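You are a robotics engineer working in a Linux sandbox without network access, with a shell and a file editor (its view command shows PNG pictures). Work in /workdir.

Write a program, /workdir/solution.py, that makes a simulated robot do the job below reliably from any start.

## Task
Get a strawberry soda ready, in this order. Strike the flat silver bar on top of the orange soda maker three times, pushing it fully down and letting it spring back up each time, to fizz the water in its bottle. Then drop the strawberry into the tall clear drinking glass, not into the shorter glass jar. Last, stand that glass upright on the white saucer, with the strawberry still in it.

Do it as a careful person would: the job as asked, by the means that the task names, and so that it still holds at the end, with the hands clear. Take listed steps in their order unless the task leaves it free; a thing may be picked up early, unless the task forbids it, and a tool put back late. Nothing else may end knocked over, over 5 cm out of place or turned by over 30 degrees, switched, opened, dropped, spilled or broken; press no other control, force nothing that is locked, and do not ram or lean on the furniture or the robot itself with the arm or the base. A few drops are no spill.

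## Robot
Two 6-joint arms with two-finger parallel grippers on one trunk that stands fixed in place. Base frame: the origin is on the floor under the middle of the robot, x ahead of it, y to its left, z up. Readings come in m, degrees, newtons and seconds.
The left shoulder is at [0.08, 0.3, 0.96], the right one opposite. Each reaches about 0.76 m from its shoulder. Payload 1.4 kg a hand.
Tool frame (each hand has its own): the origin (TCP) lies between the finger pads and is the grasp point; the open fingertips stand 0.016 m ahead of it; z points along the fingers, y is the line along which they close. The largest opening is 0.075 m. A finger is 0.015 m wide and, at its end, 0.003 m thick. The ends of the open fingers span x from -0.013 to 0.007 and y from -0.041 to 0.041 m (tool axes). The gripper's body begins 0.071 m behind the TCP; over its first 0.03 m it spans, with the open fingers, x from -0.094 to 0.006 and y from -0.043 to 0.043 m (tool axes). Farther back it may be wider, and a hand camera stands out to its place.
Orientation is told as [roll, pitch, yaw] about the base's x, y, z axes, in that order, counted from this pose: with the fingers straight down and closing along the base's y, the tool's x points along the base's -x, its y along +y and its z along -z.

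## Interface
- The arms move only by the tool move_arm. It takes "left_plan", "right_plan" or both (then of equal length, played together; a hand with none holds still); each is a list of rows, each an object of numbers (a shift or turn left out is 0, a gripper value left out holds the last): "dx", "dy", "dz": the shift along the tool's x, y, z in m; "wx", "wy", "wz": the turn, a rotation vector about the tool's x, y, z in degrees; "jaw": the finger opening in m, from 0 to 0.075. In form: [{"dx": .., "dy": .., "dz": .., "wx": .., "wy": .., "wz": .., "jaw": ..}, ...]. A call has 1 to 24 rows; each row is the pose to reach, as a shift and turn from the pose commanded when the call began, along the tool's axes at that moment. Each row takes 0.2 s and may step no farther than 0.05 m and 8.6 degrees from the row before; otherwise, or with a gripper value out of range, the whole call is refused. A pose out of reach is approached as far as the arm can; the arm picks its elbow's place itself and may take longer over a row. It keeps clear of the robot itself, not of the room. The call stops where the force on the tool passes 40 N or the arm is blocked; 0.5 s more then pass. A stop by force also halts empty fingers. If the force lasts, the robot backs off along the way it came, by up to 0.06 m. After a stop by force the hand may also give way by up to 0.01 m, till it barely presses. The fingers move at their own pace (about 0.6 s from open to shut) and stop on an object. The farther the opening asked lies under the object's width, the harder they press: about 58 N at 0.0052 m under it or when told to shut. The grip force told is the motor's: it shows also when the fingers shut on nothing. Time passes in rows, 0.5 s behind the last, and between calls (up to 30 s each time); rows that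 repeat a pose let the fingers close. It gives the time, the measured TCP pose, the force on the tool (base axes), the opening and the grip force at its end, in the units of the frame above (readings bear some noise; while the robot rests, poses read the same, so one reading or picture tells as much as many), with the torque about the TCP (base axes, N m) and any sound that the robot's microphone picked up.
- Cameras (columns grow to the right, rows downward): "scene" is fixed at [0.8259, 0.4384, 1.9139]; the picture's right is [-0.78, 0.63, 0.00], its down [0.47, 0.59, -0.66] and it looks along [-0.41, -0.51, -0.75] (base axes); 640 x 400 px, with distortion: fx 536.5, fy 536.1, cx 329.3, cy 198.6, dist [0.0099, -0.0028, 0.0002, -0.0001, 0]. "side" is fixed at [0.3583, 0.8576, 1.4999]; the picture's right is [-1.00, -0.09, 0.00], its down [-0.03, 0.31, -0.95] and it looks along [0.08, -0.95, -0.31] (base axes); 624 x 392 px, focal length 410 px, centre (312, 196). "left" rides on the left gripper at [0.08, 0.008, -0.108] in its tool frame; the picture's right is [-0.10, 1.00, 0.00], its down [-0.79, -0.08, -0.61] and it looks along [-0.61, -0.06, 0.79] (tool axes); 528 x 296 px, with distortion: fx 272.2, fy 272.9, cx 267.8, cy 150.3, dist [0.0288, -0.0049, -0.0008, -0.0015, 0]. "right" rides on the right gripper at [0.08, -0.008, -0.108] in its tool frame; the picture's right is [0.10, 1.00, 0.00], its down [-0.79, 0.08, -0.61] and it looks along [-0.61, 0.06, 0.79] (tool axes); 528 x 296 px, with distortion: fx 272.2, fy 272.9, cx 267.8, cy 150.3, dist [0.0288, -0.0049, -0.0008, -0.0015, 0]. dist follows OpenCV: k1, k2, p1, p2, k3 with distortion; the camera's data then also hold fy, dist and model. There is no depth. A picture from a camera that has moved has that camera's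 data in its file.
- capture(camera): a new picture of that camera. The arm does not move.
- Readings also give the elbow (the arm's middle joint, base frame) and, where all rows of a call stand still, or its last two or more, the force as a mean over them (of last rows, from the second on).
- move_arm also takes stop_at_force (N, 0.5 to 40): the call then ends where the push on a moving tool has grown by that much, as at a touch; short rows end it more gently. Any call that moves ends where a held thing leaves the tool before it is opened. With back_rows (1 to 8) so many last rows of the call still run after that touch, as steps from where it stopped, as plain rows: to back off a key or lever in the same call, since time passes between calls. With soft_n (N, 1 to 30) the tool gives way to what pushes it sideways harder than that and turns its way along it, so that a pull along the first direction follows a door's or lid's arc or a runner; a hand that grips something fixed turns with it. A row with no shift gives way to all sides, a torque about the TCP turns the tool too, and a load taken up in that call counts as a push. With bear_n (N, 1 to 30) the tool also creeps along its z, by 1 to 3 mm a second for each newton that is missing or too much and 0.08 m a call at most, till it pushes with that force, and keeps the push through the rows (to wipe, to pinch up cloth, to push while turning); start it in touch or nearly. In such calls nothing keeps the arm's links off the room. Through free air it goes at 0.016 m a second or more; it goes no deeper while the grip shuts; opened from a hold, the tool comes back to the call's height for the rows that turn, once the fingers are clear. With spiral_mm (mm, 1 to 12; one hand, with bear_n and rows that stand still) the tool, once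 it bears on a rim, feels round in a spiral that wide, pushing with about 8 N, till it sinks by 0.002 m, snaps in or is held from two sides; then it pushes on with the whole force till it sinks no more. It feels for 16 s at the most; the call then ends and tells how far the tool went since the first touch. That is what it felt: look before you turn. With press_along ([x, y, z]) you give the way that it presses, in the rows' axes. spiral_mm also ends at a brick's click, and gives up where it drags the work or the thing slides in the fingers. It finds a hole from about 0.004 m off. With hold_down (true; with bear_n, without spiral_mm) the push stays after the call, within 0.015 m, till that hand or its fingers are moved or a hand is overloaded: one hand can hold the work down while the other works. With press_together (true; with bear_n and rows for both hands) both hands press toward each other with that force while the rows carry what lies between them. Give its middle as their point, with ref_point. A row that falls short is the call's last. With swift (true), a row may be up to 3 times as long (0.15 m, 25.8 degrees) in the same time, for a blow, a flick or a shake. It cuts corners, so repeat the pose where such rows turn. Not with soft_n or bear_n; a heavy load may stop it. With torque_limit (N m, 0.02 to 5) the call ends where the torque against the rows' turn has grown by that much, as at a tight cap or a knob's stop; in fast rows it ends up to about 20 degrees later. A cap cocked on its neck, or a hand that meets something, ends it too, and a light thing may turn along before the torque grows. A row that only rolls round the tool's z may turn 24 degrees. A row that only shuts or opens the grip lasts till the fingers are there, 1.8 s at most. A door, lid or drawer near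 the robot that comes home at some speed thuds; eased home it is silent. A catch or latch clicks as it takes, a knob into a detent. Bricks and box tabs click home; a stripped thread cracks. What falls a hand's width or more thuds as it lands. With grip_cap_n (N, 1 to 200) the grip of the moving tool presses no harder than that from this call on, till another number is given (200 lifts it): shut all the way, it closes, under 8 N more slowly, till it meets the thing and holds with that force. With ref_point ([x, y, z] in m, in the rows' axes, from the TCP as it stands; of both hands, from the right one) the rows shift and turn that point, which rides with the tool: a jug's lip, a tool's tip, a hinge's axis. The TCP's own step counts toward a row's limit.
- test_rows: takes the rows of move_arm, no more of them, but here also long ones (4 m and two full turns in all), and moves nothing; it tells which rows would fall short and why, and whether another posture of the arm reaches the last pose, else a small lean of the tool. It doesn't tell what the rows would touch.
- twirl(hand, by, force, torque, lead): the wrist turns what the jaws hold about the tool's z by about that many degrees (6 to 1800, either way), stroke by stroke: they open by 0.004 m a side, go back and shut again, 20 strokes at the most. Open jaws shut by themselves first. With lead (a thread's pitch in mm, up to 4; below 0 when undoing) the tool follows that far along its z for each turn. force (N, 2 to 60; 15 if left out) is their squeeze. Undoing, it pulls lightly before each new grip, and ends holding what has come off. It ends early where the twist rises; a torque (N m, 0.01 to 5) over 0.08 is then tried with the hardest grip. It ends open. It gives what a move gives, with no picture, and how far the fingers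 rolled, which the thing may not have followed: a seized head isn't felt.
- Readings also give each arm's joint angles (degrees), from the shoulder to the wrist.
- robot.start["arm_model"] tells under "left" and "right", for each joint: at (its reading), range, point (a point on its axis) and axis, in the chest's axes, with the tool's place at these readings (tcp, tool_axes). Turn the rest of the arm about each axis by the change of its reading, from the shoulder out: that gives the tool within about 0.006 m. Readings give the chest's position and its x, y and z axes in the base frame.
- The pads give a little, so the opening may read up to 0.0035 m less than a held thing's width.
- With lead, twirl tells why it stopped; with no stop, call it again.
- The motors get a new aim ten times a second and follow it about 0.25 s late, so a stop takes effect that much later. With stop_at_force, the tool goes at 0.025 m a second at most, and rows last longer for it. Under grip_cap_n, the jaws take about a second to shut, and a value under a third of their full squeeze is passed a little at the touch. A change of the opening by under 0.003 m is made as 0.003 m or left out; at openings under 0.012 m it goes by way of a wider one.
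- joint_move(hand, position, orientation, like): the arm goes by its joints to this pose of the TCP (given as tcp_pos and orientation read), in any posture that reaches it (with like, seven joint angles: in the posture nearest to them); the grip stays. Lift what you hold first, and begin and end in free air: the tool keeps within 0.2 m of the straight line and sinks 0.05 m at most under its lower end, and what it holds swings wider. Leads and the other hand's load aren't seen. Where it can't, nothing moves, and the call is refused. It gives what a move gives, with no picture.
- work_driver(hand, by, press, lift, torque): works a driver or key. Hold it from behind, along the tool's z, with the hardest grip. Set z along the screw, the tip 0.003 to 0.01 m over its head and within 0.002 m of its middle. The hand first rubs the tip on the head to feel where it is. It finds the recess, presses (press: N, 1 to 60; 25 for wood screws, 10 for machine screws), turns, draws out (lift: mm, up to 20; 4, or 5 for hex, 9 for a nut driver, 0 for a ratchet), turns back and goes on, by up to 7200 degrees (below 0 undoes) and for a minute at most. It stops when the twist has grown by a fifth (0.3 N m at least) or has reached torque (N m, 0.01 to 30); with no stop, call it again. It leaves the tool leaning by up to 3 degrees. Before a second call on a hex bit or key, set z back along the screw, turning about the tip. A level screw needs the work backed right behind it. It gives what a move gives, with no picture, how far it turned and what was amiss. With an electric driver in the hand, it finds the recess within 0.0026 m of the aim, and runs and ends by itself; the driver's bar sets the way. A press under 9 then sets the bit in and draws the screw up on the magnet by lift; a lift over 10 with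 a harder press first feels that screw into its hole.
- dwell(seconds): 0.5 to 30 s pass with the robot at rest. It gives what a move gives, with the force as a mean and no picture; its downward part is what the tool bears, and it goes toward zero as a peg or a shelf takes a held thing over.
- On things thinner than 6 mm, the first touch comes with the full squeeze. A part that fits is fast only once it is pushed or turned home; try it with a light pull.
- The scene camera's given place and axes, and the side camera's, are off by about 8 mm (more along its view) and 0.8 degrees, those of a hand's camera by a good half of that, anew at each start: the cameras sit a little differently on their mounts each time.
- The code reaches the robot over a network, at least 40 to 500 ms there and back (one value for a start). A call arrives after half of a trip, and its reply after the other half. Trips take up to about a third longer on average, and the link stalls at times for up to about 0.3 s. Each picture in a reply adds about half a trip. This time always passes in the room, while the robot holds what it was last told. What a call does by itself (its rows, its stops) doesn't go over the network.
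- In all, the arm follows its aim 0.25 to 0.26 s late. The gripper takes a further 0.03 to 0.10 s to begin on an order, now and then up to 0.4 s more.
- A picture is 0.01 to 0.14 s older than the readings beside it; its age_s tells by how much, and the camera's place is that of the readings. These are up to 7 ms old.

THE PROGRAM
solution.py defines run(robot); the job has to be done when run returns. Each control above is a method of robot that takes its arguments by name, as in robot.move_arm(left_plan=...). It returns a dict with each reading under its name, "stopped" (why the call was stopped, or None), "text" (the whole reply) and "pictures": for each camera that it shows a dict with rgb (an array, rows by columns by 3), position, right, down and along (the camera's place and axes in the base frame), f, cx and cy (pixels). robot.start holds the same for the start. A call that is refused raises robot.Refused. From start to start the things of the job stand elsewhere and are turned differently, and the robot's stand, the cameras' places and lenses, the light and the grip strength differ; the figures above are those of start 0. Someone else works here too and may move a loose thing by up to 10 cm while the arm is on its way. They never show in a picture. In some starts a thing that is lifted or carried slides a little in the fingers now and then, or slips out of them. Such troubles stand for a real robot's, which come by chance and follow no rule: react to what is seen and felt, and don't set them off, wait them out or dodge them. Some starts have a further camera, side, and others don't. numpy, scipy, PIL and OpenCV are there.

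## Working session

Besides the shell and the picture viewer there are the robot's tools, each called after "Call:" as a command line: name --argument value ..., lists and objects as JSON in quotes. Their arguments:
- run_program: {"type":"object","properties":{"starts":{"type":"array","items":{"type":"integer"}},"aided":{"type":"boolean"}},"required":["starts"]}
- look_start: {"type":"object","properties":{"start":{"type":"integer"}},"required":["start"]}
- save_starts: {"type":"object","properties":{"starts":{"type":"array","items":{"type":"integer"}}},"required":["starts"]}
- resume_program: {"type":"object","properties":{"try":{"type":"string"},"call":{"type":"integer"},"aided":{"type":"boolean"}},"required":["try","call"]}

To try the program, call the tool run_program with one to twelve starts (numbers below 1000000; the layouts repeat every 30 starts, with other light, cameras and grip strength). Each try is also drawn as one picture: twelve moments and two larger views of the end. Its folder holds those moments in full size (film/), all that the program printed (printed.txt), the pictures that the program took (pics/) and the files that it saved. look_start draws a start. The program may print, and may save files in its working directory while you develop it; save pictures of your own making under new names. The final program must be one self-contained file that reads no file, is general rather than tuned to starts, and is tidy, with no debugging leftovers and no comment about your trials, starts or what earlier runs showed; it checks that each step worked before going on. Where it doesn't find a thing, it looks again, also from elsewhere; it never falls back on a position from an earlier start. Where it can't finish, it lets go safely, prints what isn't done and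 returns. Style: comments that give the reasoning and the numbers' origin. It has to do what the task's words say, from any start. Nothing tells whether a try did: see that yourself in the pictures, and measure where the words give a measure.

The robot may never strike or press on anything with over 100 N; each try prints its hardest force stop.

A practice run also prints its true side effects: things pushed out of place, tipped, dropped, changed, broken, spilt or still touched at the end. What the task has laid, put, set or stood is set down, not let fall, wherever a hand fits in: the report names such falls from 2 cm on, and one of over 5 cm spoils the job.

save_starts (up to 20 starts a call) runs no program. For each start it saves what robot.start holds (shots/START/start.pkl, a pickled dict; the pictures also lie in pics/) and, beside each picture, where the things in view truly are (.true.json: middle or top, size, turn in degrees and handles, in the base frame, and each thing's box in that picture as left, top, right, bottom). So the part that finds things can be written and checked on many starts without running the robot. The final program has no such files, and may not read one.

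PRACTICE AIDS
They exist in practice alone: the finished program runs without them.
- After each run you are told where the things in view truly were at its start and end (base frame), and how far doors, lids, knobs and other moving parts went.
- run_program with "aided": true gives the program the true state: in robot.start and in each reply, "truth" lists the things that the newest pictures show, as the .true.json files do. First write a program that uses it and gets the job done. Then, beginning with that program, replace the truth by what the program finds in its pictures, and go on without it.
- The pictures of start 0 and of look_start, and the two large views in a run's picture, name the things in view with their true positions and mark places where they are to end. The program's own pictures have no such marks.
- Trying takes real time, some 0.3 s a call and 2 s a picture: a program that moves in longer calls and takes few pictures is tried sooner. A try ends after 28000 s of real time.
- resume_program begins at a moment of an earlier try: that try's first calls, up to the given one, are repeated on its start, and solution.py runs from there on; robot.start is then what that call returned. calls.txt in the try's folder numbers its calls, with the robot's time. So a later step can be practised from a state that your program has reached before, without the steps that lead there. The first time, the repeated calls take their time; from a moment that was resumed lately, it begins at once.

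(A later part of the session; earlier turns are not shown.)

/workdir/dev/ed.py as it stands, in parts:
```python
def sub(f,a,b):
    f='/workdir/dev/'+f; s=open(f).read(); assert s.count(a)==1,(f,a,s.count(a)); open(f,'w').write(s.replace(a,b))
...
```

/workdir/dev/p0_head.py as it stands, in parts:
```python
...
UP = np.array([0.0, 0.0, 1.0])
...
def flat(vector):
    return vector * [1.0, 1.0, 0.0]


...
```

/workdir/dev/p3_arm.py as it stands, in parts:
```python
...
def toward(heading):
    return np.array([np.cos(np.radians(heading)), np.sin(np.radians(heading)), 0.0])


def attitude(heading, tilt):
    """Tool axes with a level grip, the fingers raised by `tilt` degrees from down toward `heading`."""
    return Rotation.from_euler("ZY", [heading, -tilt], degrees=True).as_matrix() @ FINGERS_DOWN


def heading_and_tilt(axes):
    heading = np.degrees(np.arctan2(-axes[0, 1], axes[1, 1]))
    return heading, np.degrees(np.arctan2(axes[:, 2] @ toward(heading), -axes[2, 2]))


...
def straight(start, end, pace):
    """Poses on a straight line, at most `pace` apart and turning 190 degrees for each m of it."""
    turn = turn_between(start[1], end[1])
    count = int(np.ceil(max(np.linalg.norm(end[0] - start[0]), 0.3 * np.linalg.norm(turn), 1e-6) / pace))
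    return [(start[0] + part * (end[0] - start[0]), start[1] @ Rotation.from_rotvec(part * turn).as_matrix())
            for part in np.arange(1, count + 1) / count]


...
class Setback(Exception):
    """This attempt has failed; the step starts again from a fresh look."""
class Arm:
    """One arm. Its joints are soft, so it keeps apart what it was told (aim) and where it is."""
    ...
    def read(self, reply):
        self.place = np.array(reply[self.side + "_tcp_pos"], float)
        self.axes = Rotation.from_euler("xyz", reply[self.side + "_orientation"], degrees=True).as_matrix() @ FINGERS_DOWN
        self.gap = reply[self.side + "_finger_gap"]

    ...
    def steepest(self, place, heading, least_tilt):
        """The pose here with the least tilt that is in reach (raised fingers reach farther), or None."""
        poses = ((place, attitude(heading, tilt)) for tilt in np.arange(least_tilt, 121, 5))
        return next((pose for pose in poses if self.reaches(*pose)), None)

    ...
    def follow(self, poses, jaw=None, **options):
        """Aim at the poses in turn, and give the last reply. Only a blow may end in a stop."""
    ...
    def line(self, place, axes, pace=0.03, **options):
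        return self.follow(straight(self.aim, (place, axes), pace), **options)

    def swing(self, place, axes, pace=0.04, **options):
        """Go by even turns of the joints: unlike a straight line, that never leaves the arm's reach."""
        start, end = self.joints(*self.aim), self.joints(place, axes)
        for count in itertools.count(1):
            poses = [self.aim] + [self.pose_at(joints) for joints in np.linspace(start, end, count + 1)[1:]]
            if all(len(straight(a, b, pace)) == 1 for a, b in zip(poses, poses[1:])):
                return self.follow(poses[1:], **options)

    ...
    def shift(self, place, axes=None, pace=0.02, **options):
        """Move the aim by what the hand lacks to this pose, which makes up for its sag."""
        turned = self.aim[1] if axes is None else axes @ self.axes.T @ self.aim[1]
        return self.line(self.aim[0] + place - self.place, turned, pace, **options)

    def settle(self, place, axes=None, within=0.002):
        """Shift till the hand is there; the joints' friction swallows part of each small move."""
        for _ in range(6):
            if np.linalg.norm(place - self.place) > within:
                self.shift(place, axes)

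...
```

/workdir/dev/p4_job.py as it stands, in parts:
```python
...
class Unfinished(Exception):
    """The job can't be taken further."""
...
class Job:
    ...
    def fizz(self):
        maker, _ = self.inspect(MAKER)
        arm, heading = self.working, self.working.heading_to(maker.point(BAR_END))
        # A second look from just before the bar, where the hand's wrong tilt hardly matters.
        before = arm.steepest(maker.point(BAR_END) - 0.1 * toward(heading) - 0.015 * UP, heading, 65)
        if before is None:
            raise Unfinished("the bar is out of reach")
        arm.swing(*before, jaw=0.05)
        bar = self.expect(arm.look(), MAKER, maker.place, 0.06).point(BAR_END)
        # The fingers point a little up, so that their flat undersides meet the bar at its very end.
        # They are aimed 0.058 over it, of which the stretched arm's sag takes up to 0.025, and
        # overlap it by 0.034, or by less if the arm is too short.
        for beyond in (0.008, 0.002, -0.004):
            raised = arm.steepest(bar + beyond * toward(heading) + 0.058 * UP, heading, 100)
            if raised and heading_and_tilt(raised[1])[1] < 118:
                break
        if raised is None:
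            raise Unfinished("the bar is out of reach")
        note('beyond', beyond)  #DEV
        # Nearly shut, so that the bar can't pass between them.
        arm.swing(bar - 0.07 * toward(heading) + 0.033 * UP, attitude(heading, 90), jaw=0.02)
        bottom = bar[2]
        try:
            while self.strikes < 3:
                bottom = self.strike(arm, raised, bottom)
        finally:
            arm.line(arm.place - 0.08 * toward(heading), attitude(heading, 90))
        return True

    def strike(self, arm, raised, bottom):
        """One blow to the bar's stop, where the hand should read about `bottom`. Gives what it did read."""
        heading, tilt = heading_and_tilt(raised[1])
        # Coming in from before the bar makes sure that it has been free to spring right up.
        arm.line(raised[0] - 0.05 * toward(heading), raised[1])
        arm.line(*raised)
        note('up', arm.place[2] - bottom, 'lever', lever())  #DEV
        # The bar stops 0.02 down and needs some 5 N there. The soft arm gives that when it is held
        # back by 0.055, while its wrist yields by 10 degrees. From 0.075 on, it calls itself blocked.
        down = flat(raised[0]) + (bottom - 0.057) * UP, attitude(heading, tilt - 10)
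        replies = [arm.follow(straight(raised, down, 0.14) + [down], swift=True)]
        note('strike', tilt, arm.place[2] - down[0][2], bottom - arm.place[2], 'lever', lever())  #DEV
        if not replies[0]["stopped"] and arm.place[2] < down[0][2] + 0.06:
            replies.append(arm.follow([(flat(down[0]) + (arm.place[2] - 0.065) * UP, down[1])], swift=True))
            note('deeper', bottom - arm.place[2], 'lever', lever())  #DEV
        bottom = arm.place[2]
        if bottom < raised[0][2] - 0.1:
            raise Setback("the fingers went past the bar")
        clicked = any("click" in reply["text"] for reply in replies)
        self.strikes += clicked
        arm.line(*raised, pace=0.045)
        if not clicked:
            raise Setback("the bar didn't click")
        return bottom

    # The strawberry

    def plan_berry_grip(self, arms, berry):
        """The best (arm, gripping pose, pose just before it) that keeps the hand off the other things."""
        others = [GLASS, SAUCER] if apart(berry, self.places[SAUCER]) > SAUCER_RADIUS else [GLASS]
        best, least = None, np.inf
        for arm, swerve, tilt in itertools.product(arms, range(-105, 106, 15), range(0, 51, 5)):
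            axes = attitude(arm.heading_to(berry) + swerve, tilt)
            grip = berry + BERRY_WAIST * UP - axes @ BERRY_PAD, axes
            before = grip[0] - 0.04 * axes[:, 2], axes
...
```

Call:
resume_program --try "014_start26" --call 51 --aided true

```text
start 26: the program ran to its end; ended at 120 s after 16 calls; force stops 0; side effects: fizzer lever is still touched; picture: runs/015_start26/film.png
truly, at the start (base frame, m): soda maker lever middle [0.716, 0.02, 1.245], turned to -0.0 degrees (shut 0.0, open 8.0); strawberry middle [0.441, 0.008, 0.905], turned 3.0 degrees; water glass middle [0.436, -0.24, 0.945], turned -96.0 degrees; saucer middle [0.498, 0.148, 0.902], turned 105.0 degrees; scrub brush middle [0.46, 0.44, 0.925], turned 90.0 degrees; spoon drawer middle [0.551, -0.335, 0.748], slid to 0.0 (shut 0.0, open 0.359); utensil drawer middle [0.55, 0.25, 0.748], slid to 0.0 (shut 0.0, open 0.359); yogurt jar middle [0.53, 0.58, 0.933], turned -90.0 degrees; ice bin middle [0.66, -0.344, 0.965], turned -90.0 degrees; ice maker water jug middle [0.659, -0.456, 0.995], turned -90.0 degrees; yogurt maker button middle [0.638, 0.53, 0.934], slid to -0.0 (shut 0.0, open 0.004); filtered water jug middle [0.715, 0.3, 0.964], turned -90.0 degrees; gravity water filter middle [0.73, 0.3, 0.989], turned -90.0 degrees; wrap drawer middle [0.545, 0.25, 0.518], slid to 0.0 (shut 0.0, open 0.359)
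truly, at the end (base frame, m): soda maker lever middle [0.717, 0.016, 1.244], turned to 0.7 degrees (shut 0.0, open 8.0); strawberry middle [0.441, 0.008, 0.905], turned 3.0 degrees; water glass middle [0.436, -0.24, 0.945], turned -96.0 degrees; saucer middle [0.498, 0.148, 0.902], turned 105.0 degrees; soda maker seal middle [0.681, 0.015, 1.137], slid to 0.0006 (shut 0.0, open 0.008); soda maker middle [0.731, 0.017, 1.055], turned -89.0 degrees; soda maker bottle middle [0.681, 0.015, 1.012], turned -89.0 degrees; water filter crock middle [0.73, 0.3, 1.143], turned -90.0 degrees; ice maker button middle [0.626, -0.46, 1.15], slid to -0.0 (shut 0.0, open 0.004); berry bowl middle [0.48, -0.7, 0.916], turned 90.0 degrees; ice maker water jug middle [0.659, -0.456, 0.995], turned -90.0 degrees; gravity water filter middle [0.73, 0.3, 0.989], turned -90.0 degrees; ice maker plug middle [0.987, -0.18, 1.04], turned -90.0 degrees; filtered water jug middle [0.715, 0.3, 0.964], turned -90.0 degrees; ice bin middle [0.66, -0.344, 0.965], turned -90.0 degrees
truly, parts that move: soda maker lever turns from 0 (shut) to 8 (open) degrees: -0 at the start, -0 to 6.8 on the way, 0.7 at the end; spoon drawer slides from 0 (shut) to 359 (open) mm: 0 at the start, 0 to 0 on the way, 0 at the end; utensil drawer slides from 0 (shut) to 359 (open) mm: 0 at the start, 0 to 0 on the way, 0 at the end; yogurt maker button slides from 0 (shut) to 4 (open) mm: -0 at the start, -0 to -0 on the way, -0 at the end; wrap drawer slides from 0 (shut) to 359 (open) mm: 0 at the start, 0 to 0 on the way, 0 at the end; ice maker button slides from 0 (shut) to 4 (open) mm: -0 at the start, -0 to -0 on the way, -0 at the end; soda maker seal slides from 0 (shut) to 8 (open) mm: -0 at the start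, -0 to 6.3 on the way, 0.6 at the end
blow t 101.2 z 1.2389 aim 1.1854 xy [0.6648 0.0158] tilt 108.8 F [-6.0, 3.4, -0.3] lever 4.2 0.004 None ['heard: click']
bear8 setback stopped in row 3 (left hand): the arm was blocked (hand on something outside); the commanded pose is now the measured one
still t 104.0 z 1.2427 aim 1.2426 xy [0.6649 0.0186] tilt 110.7 F [0.9, 0.4, -0.4] lever 0.3 0.0002 None ['stops so far: 1']
up t 104.9 z 1.2672 aim 1.2824 xy [0.6792 0.01  ] tilt 106.0 F [-7.1, 2.7, -3.3] lever -0.0 -0.0 None ['stops so far: 1']

blow t 106.1 z 1.2376 aim 1.1854 xy [0.6635 0.0177] tilt 108.5 F [-9.5, 6.1, 0.3] lever 5.1 0.0048 None ['heard: click', 'stops so far: 1']
bear12 setback stopped in row 3 (left hand): the arm was blocked (hand on something outside); the commanded pose is now the measured one
still t 108.8 z 1.2394 aim 1.2394 xy [0.6638 0.0194] tilt 111.3 F [0.2, 0.1, 0.2] lever 1.3 0.0012 None ['stops so far: 2']
up t 109.7 z 1.2624 aim 1.2824 xy [0.6815 0.0098] tilt 105.4 F [3.7, -2.1, 0.3] lever -0.0 -0.0 None ['stops so far: 2']

blow t 110.9 z 1.2347 aim 1.1754 xy [0.6628 0.0203] tilt 108.6 F [-10.3, 4.6, 1.5] lever 6.8 0.0063 None ['heard: click', 'stops so far: 2']
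bear8 setback stopped in row 6 (left hand): the arm was blocked (hand on something outside); the commanded pose is now the measured one
still t 114.3 z 1.2379 aim 1.2378 xy [0.6625 0.021 ] tilt 112.1 F [-0.6, 0.1, 0.8] lever 1.5 0.0014 None ['stops so far: 3']
up t 115.5 z 1.2587 aim 1.2824 xy [0.6819 0.0093] tilt 104.1 F [3.4, -1.2, 1.4] lever -0.0 -0.0 None ['stops so far: 3']

blow t 116.7 z 1.2326 aim 1.1754 xy [0.6565 0.0216] tilt 108.0 F [-10.3, 5.2, 0.4] lever 6.5 0.0061 None ['heard: click', 'stops so far: 3']
bear12 t 117.6 z 1.2198 aim 1.1754 xy [0.6591 0.0183] tilt 106.6 F [-7.8, 5.3, 2.1] lever 6.6 0.0062 None ['stops so far: 3']
still t 118.5 z 1.2198 aim 1.2198 xy [0.6591 0.0184] tilt 106.6 F [-7.9, 4.0, 2.4] lever 6.6 0.0062 None ['stops so far: 3']
up t 119.6 z 1.2183 aim 1.2824 xy [6.906e-01 4.000e-04] tilt 99.5 F [-7.6, 3.6, -2.8] lever 0.8 0.0007 None ['stops so far: 3']
```

```bash
cd /workdir/dev && cat > x_head.py <<'E'

def note(*a, **k): pass
def run(robot):
    side = 'left' if robot.start['left_tcp_pos'][2] > 1.2 else 'right'
    arm = Arm(robot, side)
    def rep(tag, r):
        T = {t['name']: t for t in r.get('truth', [])}
        print(tag, 't', r['time_s'], 'z %.4f aim %.4f' % (arm.place[2], arm.aim[0][2]), 'xy', arm.place[:2], 'tilt %.1f' % heading_and_tilt(arm.axes)[1], 'F', r[side + '_force'], 'lever', T['soda maker lever']['now'], T['soda maker lever']['centre'], (r['stopped'] or '')[:70], 'click' in r['text'])
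    raised = arm.place, arm.axes
    heading, tilt = heading_and_tilt(arm.axes)
    def fol(tag, poses, **o):
        try: r = arm.follow(poses, **o); rep(tag, r)
        except Setback as s: print(tag, 'setback', s)
E
cat p0_head.py p1_vis.py p2_find.py p3_arm.py x_head.py > ../solution.py && cat >> ../solution.py <<'E'
    for depth, pace, hold in ((0.14, 0.071, 0), (0.14, 0.071, 0), (0.14, 0.047, 0), (0.14, 0.047, 0), (0.14, 0.071, 1), (0.13, 0.066, 0), (0.15, 0.076, 0), (0.16, 0.054, 0)):
        down = arm.aim[0] - depth * UP, attitude(heading, tilt - 12)
        fol(f'blow {depth} {pace} {hold}', straight(arm.aim, down, pace) + [down] * hold, swift=True)
        arm.line(*raised, pace=0.045)
        arm.line(raised[0] - 0.05 * toward(heading), raised[1])
        arm.shift(*raised)
        arm.settle(*raised, within=0.006)
        print('   up', (arm.place - raised[0]).round(4), (arm.aim[0] - raised[0]).round(4))
E
```

```text
(no output)
```

Call:
resume_program --try "014_start26" --call 51 --aided true

```text
start 26: the program ran to its end; ended at 152 s after 42 calls; force stops 0; side effects: none; picture: runs/016_start26/film.png
truly, at the start (base frame, m): soda maker lever middle [0.716, 0.02, 1.245], turned to -0.0 degrees (shut 0.0, open 8.0); strawberry middle [0.441, 0.008, 0.905], turned 3.0 degrees; water glass middle [0.436, -0.24, 0.945], turned -96.0 degrees; saucer middle [0.498, 0.148, 0.902], turned 105.0 degrees; scrub brush middle [0.46, 0.44, 0.925], turned 90.0 degrees; spoon drawer middle [0.551, -0.335, 0.748], slid to 0.0 (shut 0.0, open 0.359); utensil drawer middle [0.55, 0.25, 0.748], slid to 0.0 (shut 0.0, open 0.359); yogurt jar middle [0.53, 0.58, 0.933], turned -90.0 degrees; ice bin middle [0.66, -0.344, 0.965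], turned -90.0 degrees; ice maker water jug middle [0.659, -0.456, 0.995], turned -90.0 degrees; yogurt maker button middle [0.638, 0.53, 0.934], slid to -0.0 (shut 0.0, open 0.004); filtered water jug middle [0.715, 0.3, 0.964], turned -90.0 degrees; gravity water filter middle [0.73, 0.3, 0.989], turned -90.0 degrees; wrap drawer middle [0.545, 0.25, 0.518], slid to 0.0 (shut 0.0, open 0.359)
truly, at the end (base frame, m): soda maker lever middle [0.716, 0.019, 1.245], turned to -0.0 degrees (shut 0.0, open 8.0); strawberry middle [0.441, 0.008, 0.905], turned 3.0 degrees; water glass middle [0.436, -0.24, 0.945], turned -96.0 degrees; saucer middle [0.498, 0.148, 0.902], turned 105.0 degrees; soda maker seal middle [0.68, 0.019, 1.138], slid to -0.0 (shut 0.0, open 0.008); soda maker middle [0.73, 0.019, 1.055], turned -90.0 degrees; soda maker bottle middle [0.68, 0.019, 1.012], turned -90.0 degrees; water filter crock middle [0.73, 0.3, 1.143], turned -90.0 degrees; ice maker button middle [0.626, -0.46, 1.15], slid to -0.0 (shut 0.0, open 0.004); berry bowl middle [0.48, -0.7, 0.916], turned 90.0 degrees; ice maker water jug middle [0.659, -0.456, 0.995], turned -90.0 degrees; gravity water filter middle [0.73, 0.3, 0.989], turned -90.0 degrees; ice bin middle [0.66, -0.344, 0.965], turned -90.0 degrees; filtered water jug middle [0.715, 0.3, 0.964], turned -90.0 degrees
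truly, parts that move: soda maker lever turns from 0 (shut) to 8 (open) degrees: -0 at the start, -0 to 0.6 on the way, -0 at the end; spoon drawer slides from 0 (shut) to 359 (open) mm: 0 at the start, 0 to 0 on the way, 0 at the end; utensil drawer slides from 0 (shut) to 359 (open) mm: 0 at the start, 0 to 0 on the way, 0 at the end; yogurt maker button slides from 0 (shut) to 4 (open) mm: -0 at the start, -0 to -0 on the way, -0 at the end; wrap drawer slides from 0 (shut) to 359 (open) mm: 0 at the start, 0 to 0 on the way, 0 at the end; soda maker seal slides from 0 (shut) to 8 (open) mm: -0 at the start, -0 to 0.6 on the way, -0 at the end; ice maker button slides from 0 (shut) to 4 (open) mm: -0 at the start, -0 to -0 on the way, -0 at the end
blow 0.14 0.071 0 t 101.7 z 1.2426 aim 1.2426 xy [0.6637 0.0205] tilt 113.8 F [-2.5, 1.1, -1.7] lever 0.2 [0.716, 0.02, 1.244] stopped in row 2 (left hand): the arm was blocked (hand on something o True
   up [-0.0007 -0.0003  0.0024] [-0.0045 -0.0003  0.0094]
blow 0.14 0.071 0 t 109.2 z 1.2420 aim 1.2420 xy [0.6553 0.0254] tilt 112.1 F [-5.6, 2.7, -3.9] lever -0.0 [0.716, 0.02, 1.245] stopped in row 2 (left hand): the arm was blocked (hand on something o True
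   up [-0.0034  0.0007 -0.0029] [-0.0027  0.0005 -0.0023]
blow 0.14 0.047 0 t 114.4 z 1.2371 aim 1.2371 xy [0.6564 0.0239] tilt 112.8 F [-2.0, 0.6, 0.3] lever 0.6 [0.716, 0.02, 1.244] stopped in row 3 (left hand): the arm was blocked (hand on something o True
   up [ 0.0023 -0.0017 -0.0018] [-0.0075  0.0032  0.0249]
blow 0.14 0.047 0 t 120.8 z 1.2395 aim 1.2395 xy [0.6535 0.0272] tilt 109.7 F [4.5, -2.3, 1.8] lever -0.0 [0.716, 0.02, 1.245] stopped in row 3 (left hand): the arm was blocked (hand on something o True
   up [-0.0023 -0.0006  0.0045] [0.     0.0005 0.0036]
blow 0.14 0.071 1 t 127.8 z 1.2389 aim 1.2389 xy [0.6583 0.0239] tilt 111.3 F [-0.1, -0.4, 0.0] lever 0.3 [0.716, 0.02, 1.244] stopped in row 3 (left hand): the arm was blocked (hand on something o True
   up [-0.0005 -0.0008 -0.0006] [-0.0032  0.0013  0.0103]
blow 0.13 0.066 0 t 134.7 z 1.2390 aim 1.2390 xy [0.6572 0.0244] tilt 109.6 F [-4.8, 2.2, -0.6] lever 0.0 [0.716, 0.02, 1.245] stopped in row 2 (left hand): the arm was blocked (hand on something o True
   up [ 0.0001 -0.0004  0.0032] [-0.0025  0.0029  0.0081]
blow 0.15 0.076 0 t 140.8 z 1.2418 aim 1.2418 xy [0.6561 0.0236] tilt 114.1 F [-6.9, 4.0, -3.6] lever 0.1 [0.716, 0.02, 1.245] stopped in row 2 (left hand): the arm was blocked (hand on something o True
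   up [-0.0031  0.0003 -0.0045] [-0.0013 -0.0012 -0.0105]
blow 0.16 0.054 0 t 146.0 z 1.2363 aim 1.2363 xy [0.6545 0.024 ] tilt 117.0 F [-4.3, 1.8, -1.5] lever 0.3 [0.716, 0.019, 1.244] stopped in row 3 (left hand): the arm was blocked (hand on something o True
   up [ 0.0006 -0.0014 -0.0042] [-0.0042  0.0038  0.0103]
```

```bash
cd /workdir/dev && cat p0_head.py p1_vis.py p2_find.py p3_arm.py x_head.py > ../solution.py && cat >> ../solution.py <<'E'
    top = arm.aim
    for errs in ((0.075,), (0.08,), (0.085,), (0.06, 0.066, 0.072, 0.078, 0.084, 0.09, 0.096, 0.102)):
        down = top[0] - 0.09 * UP, attitude(heading, tilt - 10)
        fol(f'blow', straight(arm.aim, down, 0.14), swift=True)
        for e in errs:
            fol(f'  deeper {e}', [(flat(down[0]) + (arm.place[2] - e) * UP, down[1])])
            if abs(arm.aim[0][2] - arm.place[2]) < 0.001: break
        arm.line(*raised, pace=0.045)
        arm.line(raised[0] - 0.05 * toward(heading), raised[1])
        arm.shift(*raised)
        arm.settle(*raised, within=0.006)
        top = arm.aim
        print('   up', (arm.place - raised[0]).round(4), (arm.aim[0] - raised[0]).round(4))
E
```

```text
(no output)
```

Call:
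resume_program --try "014_start26" --call 51 --aided true

```text
start 26: the program ran to its end; ended at 128 s after 25 calls; force stops 0; side effects: none; picture: runs/017_start26/film.png
truly, at the start (base frame, m): soda maker lever middle [0.716, 0.02, 1.245], turned to -0.0 degrees (shut 0.0, open 8.0); strawberry middle [0.441, 0.008, 0.905], turned 3.0 degrees; water glass middle [0.436, -0.24, 0.945], turned -96.0 degrees; saucer middle [0.498, 0.148, 0.902], turned 105.0 degrees; scrub brush middle [0.46, 0.44, 0.925], turned 90.0 degrees; spoon drawer middle [0.551, -0.335, 0.748], slid to 0.0 (shut 0.0, open 0.359); utensil drawer middle [0.55, 0.25, 0.748], slid to 0.0 (shut 0.0, open 0.359); yogurt jar middle [0.53, 0.58, 0.933], turned -90.0 degrees; ice bin middle [0.66, -0.344, 0.965], turned -90.0 degrees; ice maker water jug middle [0.659, -0.456, 0.995], turned -90.0 degrees; yogurt maker button middle [0.638, 0.53, 0.934], slid to -0.0 (shut 0.0, open 0.004); filtered water jug middle [0.715, 0.3, 0.964], turned -90.0 degrees; gravity water filter middle [0.73, 0.3, 0.989], turned -90.0 degrees; wrap drawer middle [0.545, 0.25, 0.518], slid to 0.0 (shut 0.0, open 0.359)
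truly, at the end (base frame, m): soda maker lever middle [0.716, 0.02, 1.245], turned to -0.0 degrees (shut 0.0, open 8.0); strawberry middle [0.441, 0.008, 0.905], turned 3.0 degrees; water glass middle [0.436, -0.24, 0.945], turned -96.0 degrees; saucer middle [0.498, 0.148, 0.902], turned 105.0 degrees; soda maker seal middle [0.68, 0.019, 1.138], slid to -0.0 (shut 0.0, open 0.008); soda maker middle [0.73, 0.02, 1.055], turned -90.0 degrees; soda maker bottle middle [0.68, 0.02, 1.012], turned -90.0 degrees; water filter crock middle [0.73, 0.3, 1.143], turned -90.0 degrees; ice maker button middle [0.626, -0.46, 1.15], slid to -0.0 (shut 0.0, open 0.004); berry bowl middle [0.48, -0.7, 0.916], turned 90.0 degrees; ice maker water jug middle [0.659, -0.456, 0.995], turned -90.0 degrees; gravity water filter middle [0.73, 0.3, 0.989], turned -90.0 degrees; ice bin middle [0.66, -0.344, 0.965], turned -90.0 degrees
truly, parts that move: soda maker lever turns from 0 (shut) to 8 (open) degrees: -0 at the start, -0 to 7.3 on the way, -0 at the end; spoon drawer slides from 0 (shut) to 359 (open) mm: 0 at the start, 0 to 0 on the way, 0 at the end; utensil drawer slides from 0 (shut) to 359 (open) mm: 0 at the start, 0 to 0 on the way, 0 at the end; yogurt maker button slides from 0 (shut) to 4 (open) mm: -0 at the start, -0 to -0 on the way, -0 at the end; wrap drawer slides from 0 (shut) to 359 (open) mm: 0 at the start, 0 to 0 on the way, 0 at the end; soda maker seal slides from 0 (shut) to 8 (open) mm: -0 at the start, -0 to 6.8 on the way, -0 at the end; ice maker button slides from 0 (shut) to 4 (open) mm: -0 at the start, -0 to -0 on the way, -0 at the end
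blow t 101.0 z 1.2480 aim 1.1844 xy [0.6644 0.0172] tilt 108.1 F [5.2, -2.8, 5.1] lever 4.0 [0.715, 0.02, 1.24]  True
  deeper 0.075 t 101.9 z 1.2292 aim 1.1730 xy [0.6663 0.0163] tilt 107.0 F [4.4, -2.7, 6.1] lever 5.5 [0.715, 0.02, 1.238]  False
   up [-0.0001 -0.0006  0.    ] [-0.0032 -0.0005 -0.0004]
blow t 107.6 z 1.2468 aim 1.1840 xy [0.6668 0.0179] tilt 108.1 F [-5.9, 1.6, 1.5] lever 5.1 [0.715, 0.02, 1.239]  True
  deeper 0.08 setback stopped in row 1 (left hand): the arm was blocked (hand on something outside); the commanded pose is now the measured one
   up [ 0.     -0.001   0.0011] [-0.0043  0.0016  0.0183]
blow t 114.4 z 1.2484 aim 1.2027 xy [0.6576 0.0197] tilt 105.2 F [4.5, -1.6, 5.6] lever 5.4 [0.715, 0.02, 1.239]  True
  deeper 0.085 setback stopped in row 1 (left hand): the arm was blocked (hand on something outside); the commanded pose is now the measured one
   up [ 0.0022 -0.0019 -0.0049] [-0.0037  0.002   0.0137]
blow t 120.5 z 1.2391 aim 1.1981 xy [0.6626 0.019 ] tilt 103.8 F [-3.8, 1.6, 2.5] lever 5.8 [0.715, 0.02, 1.238]  True
  deeper 0.06 t 121.5 z 1.2223 aim 1.1791 xy [0.6637 0.0182] tilt 104.1 F [2.6, -1.2, 6.2] lever 6.8 [0.715, 0.02, 1.237]  False
  deeper 0.066 t 122.4 z 1.2195 aim 1.1563 xy [0.6607 0.0198] tilt 107.6 F [9.1, -3.1, 8.6] lever 7.3 [0.715, 0.02, 1.236]  False
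  deeper 0.072 setback stopped in row 1 (left hand): the arm was blocked (hand on something outside); the commanded pose is now the measured one
   up [ 0.0005 -0.0006  0.001 ] [-0.0051  0.0036  0.0211]
```

```bash
cd /workdir/dev && cp p4_job.py old/p4_job_c6.py && cat ed.py && python3 - <<'E'
from ed import *
s=open('p4_job.py').read()
a=s.index("        # The fingers point a little up, so that their flat undersides")
b=s.index("    # The strawberry\n")
new='''        # The fingers point a little up, so that their flat undersides meet the bar at its very end.
        # They start 0.048 over it, for which the sagging arm is aimed 0.01 higher, and they
        # overlap it by 0.034, or by less if the arm is too short.
        for beyond in (0.008, 0.002, -0.004):
            raised = arm.steepest(bar + beyond * toward(heading) + 0.058 * UP, heading, 100)
            if raised and heading_and_tilt(raised[1])[1] < 118:
                break
        if raised is None:
            raise Unfinished("the bar is out of reach")
        note('beyond', beyond)  #DEV
        # Nearly shut, so that the bar can't pass between them.
        arm.swing(bar - 0.07 * toward(heading) + 0.033 * UP, attitude(heading, 90), jaw=0.02)
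        try:
            while self.strikes < 3:
                self.strike(arm, raised[0] - 0.01 * UP, raised[1])
        finally:
            arm.line(arm.place - 0.08 * toward(heading), attitude(heading, 90))
        return True

    def strike(self, arm, place, axes):
        """One blow, from this pose down to the bar's stop and up again."""
        heading, tilt = heading_and_tilt(axes)
        # Coming in from before the bar makes sure that it has been free to spring right up.
        arm.line(place - 0.05 * toward(heading), axes)
        arm.shift(place, pace=0.03)
        arm.settle(place, within=0.008)
        note('up', arm.place - place, 'lever', lever())  #DEV
        # The bar clicks halfway, and stops 0.02 down, where it needs some 5 N. The soft arm gives that
        # only when held back by up to 0.07, while it yields backward and its wrist by 12 degrees.
        # So it is aimed 0.09 past the stop, and it is no mishap if it then calls itself blocked.
        down = arm.aim[0] - 0.15 * UP + 0.012 * toward(heading), attitude(heading, tilt - 12)
        replies = [arm.follow(straight(arm.aim, down, 0.08), swift=True)]
        note('strike', tilt, arm.place - place, 'lever', lever())  #DEV
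        if arm.place[2] < place[2] - 0.095:
            raise Setback("the fingers went past the bar")
        if not replies[0]["stopped"] and arm.place[2] < down[0][2] + 0.085:
            replies.append(arm.follow([(flat(down[0]) + (arm.place[2] - 0.09) * UP, down[1])], swift=True))
            note('deeper', arm.place - place, 'lever', lever())  #DEV
        clicked = any("click" in reply["text"] for reply in replies)
        self.strikes += clicked
        arm.line(place + 0.01 * UP, axes, pace=0.045)
        if not clicked:
            raise Setback("the bar didn't click")

'''
open('p4_job.py','w').write(s[:a]+new+s[b:])
E
cat p0_head.py p1_vis.py p2_find.py p3_arm.py p4_job.py > ../solution.py && cat >> ../solution.py <<'E'

def note(*a, **k): print(*[x.round(4) if isinstance(x, np.ndarray) else x for x in a])
T = {}
def lever(): return T['soda maker lever']['now'], T['soda maker lever']['centre']
class Rb:
    def __init__(s, r): s.r = r; s.start = r.start
    def move_arm(s, **k):
        r = s.r.move_arm(**k); T.update({t['name']: t for t in r['truth']})
        if r['stopped'] or 'out of reach' in r['text']: print('    ', (r['stopped'] or 'out of reach')[:80])
        return r
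def run(robot):
    job = Job(Rb(robot)); arm = max(job.arms, key=lambda a: a.place[2])
    place, axes = arm.place - 0.008 * UP, arm.axes
    for _ in range(5): job.strike(arm, place, axes)
E
```

```text
def sub(f,a,b):
    f='/workdir/dev/'+f; s=open(f).read(); assert s.count(a)==1,(f,a,s.count(a)); open(f,'w').write(s.replace(a,b))
def between(f,a,b,new):
    f='/workdir/dev/'+f; s=open(f).read(); assert s.count(a)==1,(f,a,s.count(a)); i=s.index(a); j=s.index(b,i+1) if b else len(s); open(f,'w').write(s[:i]+new+s[j:])
```

Call:
resume_program --try "014_start24" --call 43 --aided true

```text
start 24: the program ran to its end; ended at 113 s after 20 calls; force stops 1, the hardest at 40 N; side effects: none; picture: runs/018_start24/film.png
truly, at the start (base frame, m): soda maker lever middle [0.716, 0.22, 1.245], turned to -0.0 degrees (shut 0.0, open 8.0); strawberry middle [0.467, 0.26, 0.905], turned 102.0 degrees; water glass middle [0.409, 0.087, 0.945], turned 73.0 degrees; saucer middle [0.516, 0.443, 0.902], turned -34.0 degrees; berry bowl middle [0.48, -0.5, 0.916], turned 90.0 degrees; utensil drawer middle [0.55, 0.45, 0.748], slid to 0.0 (shut 0.0, open 0.359); spoon drawer middle [0.551, -0.135, 0.748], slid to 0.0 (shut 0.0, open 0.359); ice maker water jug middle [0.659, -0.256, 0.995], turned -90.0 degrees; scrub brush middle [0.46, 0.64, 0.925], turned 90.0 degrees; soda maker bottle middle [0.68, 0.22, 1.012], turned -90.0 degrees; ice bin middle [0.66, -0.144, 0.965], turned -90.0 degrees; water filter tap middle [0.68, 0.467, 1.068], turned to -0.0 degrees (shut 0.0, open 90.0)
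truly, at the end (base frame, m): soda maker lever middle [0.716, 0.22, 1.245], turned to -0.0 degrees (shut 0.0, open 8.0); strawberry middle [0.467, 0.26, 0.905], turned 102.0 degrees; water glass middle [0.409, 0.087, 0.945], turned 73.0 degrees; saucer middle [0.516, 0.443, 0.902], turned -34.0 degrees; soda maker seal middle [0.681, 0.22, 1.138], slid to -0.0 (shut 0.0, open 0.008); soda maker middle [0.731, 0.22, 1.055], turned -90.0 degrees; berry bowl middle [0.48, -0.5, 0.916], turned 90.0 degrees; soda maker bottle middle [0.681, 0.22, 1.012], turned -90.0 degrees; water filter crock middle [0.73, 0.5, 1.143], turned -90.0 degrees; water filter tap middle [0.68, 0.467, 1.068], turned to -0.0 degrees (shut 0.0, open 90.0); brown egg middle [0.505, -0.731, 0.922], turned 90.0 degrees; gravity water filter middle [0.73, 0.5, 0.989], turned -90.0 degrees; blender speed dial middle [0.657, -0.58, 0.975], turned to 0.0 degrees (shut 0.0, open 120.0)
truly, parts that move: soda maker lever turns from 0 (shut) to 8 (open) degrees: -0 at the start, -0 to 2.3 on the way, -0 at the end; utensil drawer slides from 0 (shut) to 359 (open) mm: 0 at the start, 0 to 0 on the way, 0 at the end; spoon drawer slides from 0 (shut) to 359 (open) mm: 0 at the start, 0 to 0 on the way, 0 at the end; water filter tap turns from 0 (shut) to 90 (open) degrees: -0 at the start, -0 to -0 on the way, -0 at the end; soda maker seal slides from 0 (shut) to 8 (open) mm: -0 at the start, -0 to 2.1 on the way, -0 at the end; blender speed dial turns from 0 (shut) to 120 (open) degrees: 0 at the start, 0 to 0 on the way, 0 at the end; yogurt maker button slides from 0 (shut) to 4 (open) mm: -0 at the start, -0 to -0 on the way, -0 at the end
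up [-0.0045  0.0009  0.003 ] lever (-0.0, [0.716, 0.22, 1.245])
     stopped in row 2 (left hand): the arm was blocked (hand on something outside); t
strike 100.19923138286521 [ 0.0022  0.0003 -0.0421] lever (2.1, [0.715, 0.22, 1.242])
up [-0.0043  0.0008  0.0002] lever (-0.0, [0.716, 0.22, 1.245])
     stopped in row 2 (left hand): the arm was blocked (hand on something outside); t
strike 100.19923138286521 [ 0.0017 -0.0001 -0.0433] lever (2.2, [0.716, 0.22, 1.242])
up [-0.0042  0.0012  0.0017] lever (-0.0, [0.716, 0.22, 1.245])
     stopped in row 2 (left hand): the arm was blocked (hand on something outside); t
strike 100.19923138286521 [ 0.0012  0.0002 -0.0438] lever (2.3, [0.716, 0.22, 1.242])
up [-0.0049  0.0014  0.0013] lever (-0.0, [0.716, 0.22, 1.245])
     stopped in row 2 (left hand): the force on the tool passed its limit at 40 N (th
strike 100.19923138286521 [-0.0001 -0.0006 -0.0448] lever (1.8, [0.716, 0.22, 1.243])
up [-0.004   0.0008  0.0016] lever (-0.0, [0.716, 0.22, 1.245])
     stopped in row 2 (left hand): the arm was blocked (hand on something outside); t
strike 100.19923138286521 [ 0.0005 -0.0004 -0.0436] lever (2.1, [0.716, 0.22, 1.242])
```

```bash
cd /workdir/dev && python3 - <<'E'
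from ed import *
sub('p4_job.py','''        # So it is aimed 0.09 past the stop, and it is no mishap if it then calls itself blocked.
''','''        # So it is aimed 0.09 past the stop, and it is no mishap if it then calls itself blocked.
        # Three rows make 0.25 m/s; a faster hand meets the stop with over 40 N.
''')
sub('p4_job.py','straight(arm.aim, down, 0.08), swift=True','straight(arm.aim, down, 0.055), swift=True')
E
tail -n 14 ../solution.py > x_tail.py; cat p0_head.py p1_vis.py p2_find.py p3_arm.py p4_job.py x_tail.py > ../solution.py; sed -i 's/for _ in range(5): job/for _ in range(10): job/' ../solution.py; tail -n 18 ../solution.py | head -8
```

```text
    try:
        job.persist(job.finish)
    except (Unfinished, robot.Refused) as trouble:
        print(f"The hands aren't clear ({trouble}).")

def note(*a, **k): print(*[x.round(4) if isinstance(x, np.ndarray) else x for x in a])
T = {}
def lever(): return T['soda maker lever']['now'], T['soda maker lever']['centre']
```

Call:
resume_program --try "014_start24" --call 43 --aided true

```text
start 24: the program ran to its end; ended at 143 s after 40 calls; force stops 0; side effects: none; picture: runs/019_start24/film.png
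truly, at the start (base frame, m): soda maker lever middle [0.716, 0.22, 1.245], turned to -0.0 degrees (shut 0.0, open 8.0); strawberry middle [0.467, 0.26, 0.905], turned 102.0 degrees; water glass middle [0.409, 0.087, 0.945], turned 73.0 degrees; saucer middle [0.516, 0.443, 0.902], turned -34.0 degrees; berry bowl middle [0.48, -0.5, 0.916], turned 90.0 degrees; utensil drawer middle [0.55, 0.45, 0.748], slid to 0.0 (shut 0.0, open 0.359); spoon drawer middle [0.551, -0.135, 0.748], slid to 0.0 (shut 0.0, open 0.359); ice maker water jug middle [0.659, -0.256, 0.995], turned -90.0 degrees; scrub brush middle [0.46, 0.64, 0.925], turned 90.0 degrees; soda maker bottle middle [0.68, 0.22, 1.012], turned -90.0 degrees; ice bin middle [0.66, -0.144, 0.965], turned -90.0 degrees; water filter tap middle [0.68, 0.467, 1.068], turned to -0.0 degrees (shut 0.0, open 90.0)
truly, at the end (base frame, m): soda maker lever middle [0.716, 0.22, 1.245], turned to -0.0 degrees (shut 0.0, open 8.0); strawberry middle [0.467, 0.26, 0.905], turned 102.0 degrees; water glass middle [0.409, 0.087, 0.945], turned 73.0 degrees; saucer middle [0.516, 0.443, 0.902], turned -34.0 degrees; soda maker seal middle [0.68, 0.22, 1.138], slid to -0.0 (shut 0.0, open 0.008); soda maker middle [0.73, 0.22, 1.055], turned -90.0 degrees; berry bowl middle [0.48, -0.5, 0.916], turned 90.0 degrees; soda maker bottle middle [0.68, 0.22, 1.012], turned -90.0 degrees; water filter crock middle [0.73, 0.5, 1.143], turned -90.0 degrees; water filter tap middle [0.68, 0.467, 1.068], turned to -0.0 degrees (shut 0.0, open 90.0); brown egg middle [0.505, -0.731, 0.922], turned 90.0 degrees; gravity water filter middle [0.73, 0.5, 0.989], turned -90.0 degrees; blender speed dial middle [0.657, -0.58, 0.975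], turned to 0.0 degrees (shut 0.0, open 120.0)
truly, parts that move: soda maker lever turns from 0 (shut) to 8 (open) degrees: -0 at the start, -0 to 2.3 on the way, -0 at the end; utensil drawer slides from 0 (shut) to 359 (open) mm: 0 at the start, 0 to 0 on the way, 0 at the end; spoon drawer slides from 0 (shut) to 359 (open) mm: 0 at the start, 0 to 0 on the way, 0 at the end; water filter tap turns from 0 (shut) to 90 (open) degrees: -0 at the start, -0 to -0 on the way, -0 at the end; soda maker seal slides from 0 (shut) to 8 (open) mm: -0 at the start, -0 to 2.1 on the way, -0 at the end; blender speed dial turns from 0 (shut) to 120 (open) degrees: 0 at the start, 0 to 0 on the way, 0 at the end
up [-0.0043  0.0007  0.0024] lever (-0.0, [0.716, 0.22, 1.245])
     stopped in row 3 (left hand): the arm was blocked (hand on something outside); t
strike 100.19923138286521 [ 0.0025 -0.0007 -0.0417] lever (2.1, [0.715, 0.22, 1.242])
up [-0.0043  0.0009  0.0011] lever (-0.0, [0.716, 0.22, 1.245])
     stopped in row 3 (left hand): the arm was blocked (hand on something outside); t
strike 100.19923138286521 [-0.0009  0.0009 -0.0436] lever (2.1, [0.715, 0.22, 1.242])
up [-0.0037  0.0013  0.0009] lever (-0.0, [0.716, 0.22, 1.245])
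     stopped in row 3 (left hand): the arm was blocked (hand on something outside); t
strike 100.19923138286521 [ 0.0008  0.0002 -0.0437] lever (2.3, [0.715, 0.22, 1.242])
up [-0.0048  0.0008  0.0019] lever (-0.0, [0.716, 0.22, 1.245])
     stopped in row 3 (left hand): the arm was blocked (hand on something outside); t
strike 100.19923138286521 [-0.0005  0.0003 -0.0437] lever (2.1, [0.715, 0.22, 1.242])
up [-0.0038  0.0004  0.0025] lever (-0.0, [0.716, 0.22, 1.245])
     stopped in row 3 (left hand): the arm was blocked (hand on something outside); t
strike 100.19923138286521 [ 0.0002  0.0001 -0.0434] lever (2.1, [0.715, 0.22, 1.242])
up [-0.0042  0.0008  0.0017] lever (-0.0, [0.716, 0.22, 1.245])
     stopped in row 3 (left hand): the arm was blocked (hand on something outside); t
strike 100.19923138286521 [ 0.0004  0.0008 -0.0438] lever (2.2, [0.715, 0.22, 1.242])
up [-0.0037  0.0009  0.0004] lever (-0.0, [0.716, 0.22, 1.245])
     stopped in row 3 (left hand): the arm was blocked (hand on something outside); t
strike 100.19923138286521 [-0.0002  0.     -0.0442] lever (2.2, [0.715, 0.22, 1.242])
up [-0.0043  0.0016  0.0019] lever (-0.0, [0.716, 0.22, 1.245])
     stopped in row 3 (left hand): the arm was blocked (hand on something outside); t
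strike 100.19923138286521 [ 0.0012  0.0002 -0.043 ] lever (2.0, [0.715, 0.22, 1.242])
up [-0.0042  0.0011  0.0011] lever (-0.0, [0.716, 0.22, 1.245])
     stopped in row 3 (left hand): the arm was blocked (hand on something outside); t
strike 100.19923138286521 [ 0.0012  0.     -0.0422] lever (1.8, [0.715, 0.22, 1.243])
up [-0.0043  0.0016  0.0005] lever (-0.0, [0.716, 0.22, 1.245])
     stopped in row 3 (left hand): the arm was blocked (hand on something outside); t
strike 100.19923138286521 [ 0.0005 -0.0003 -0.0425] lever (1.9, [0.715, 0.22, 1.242])
```

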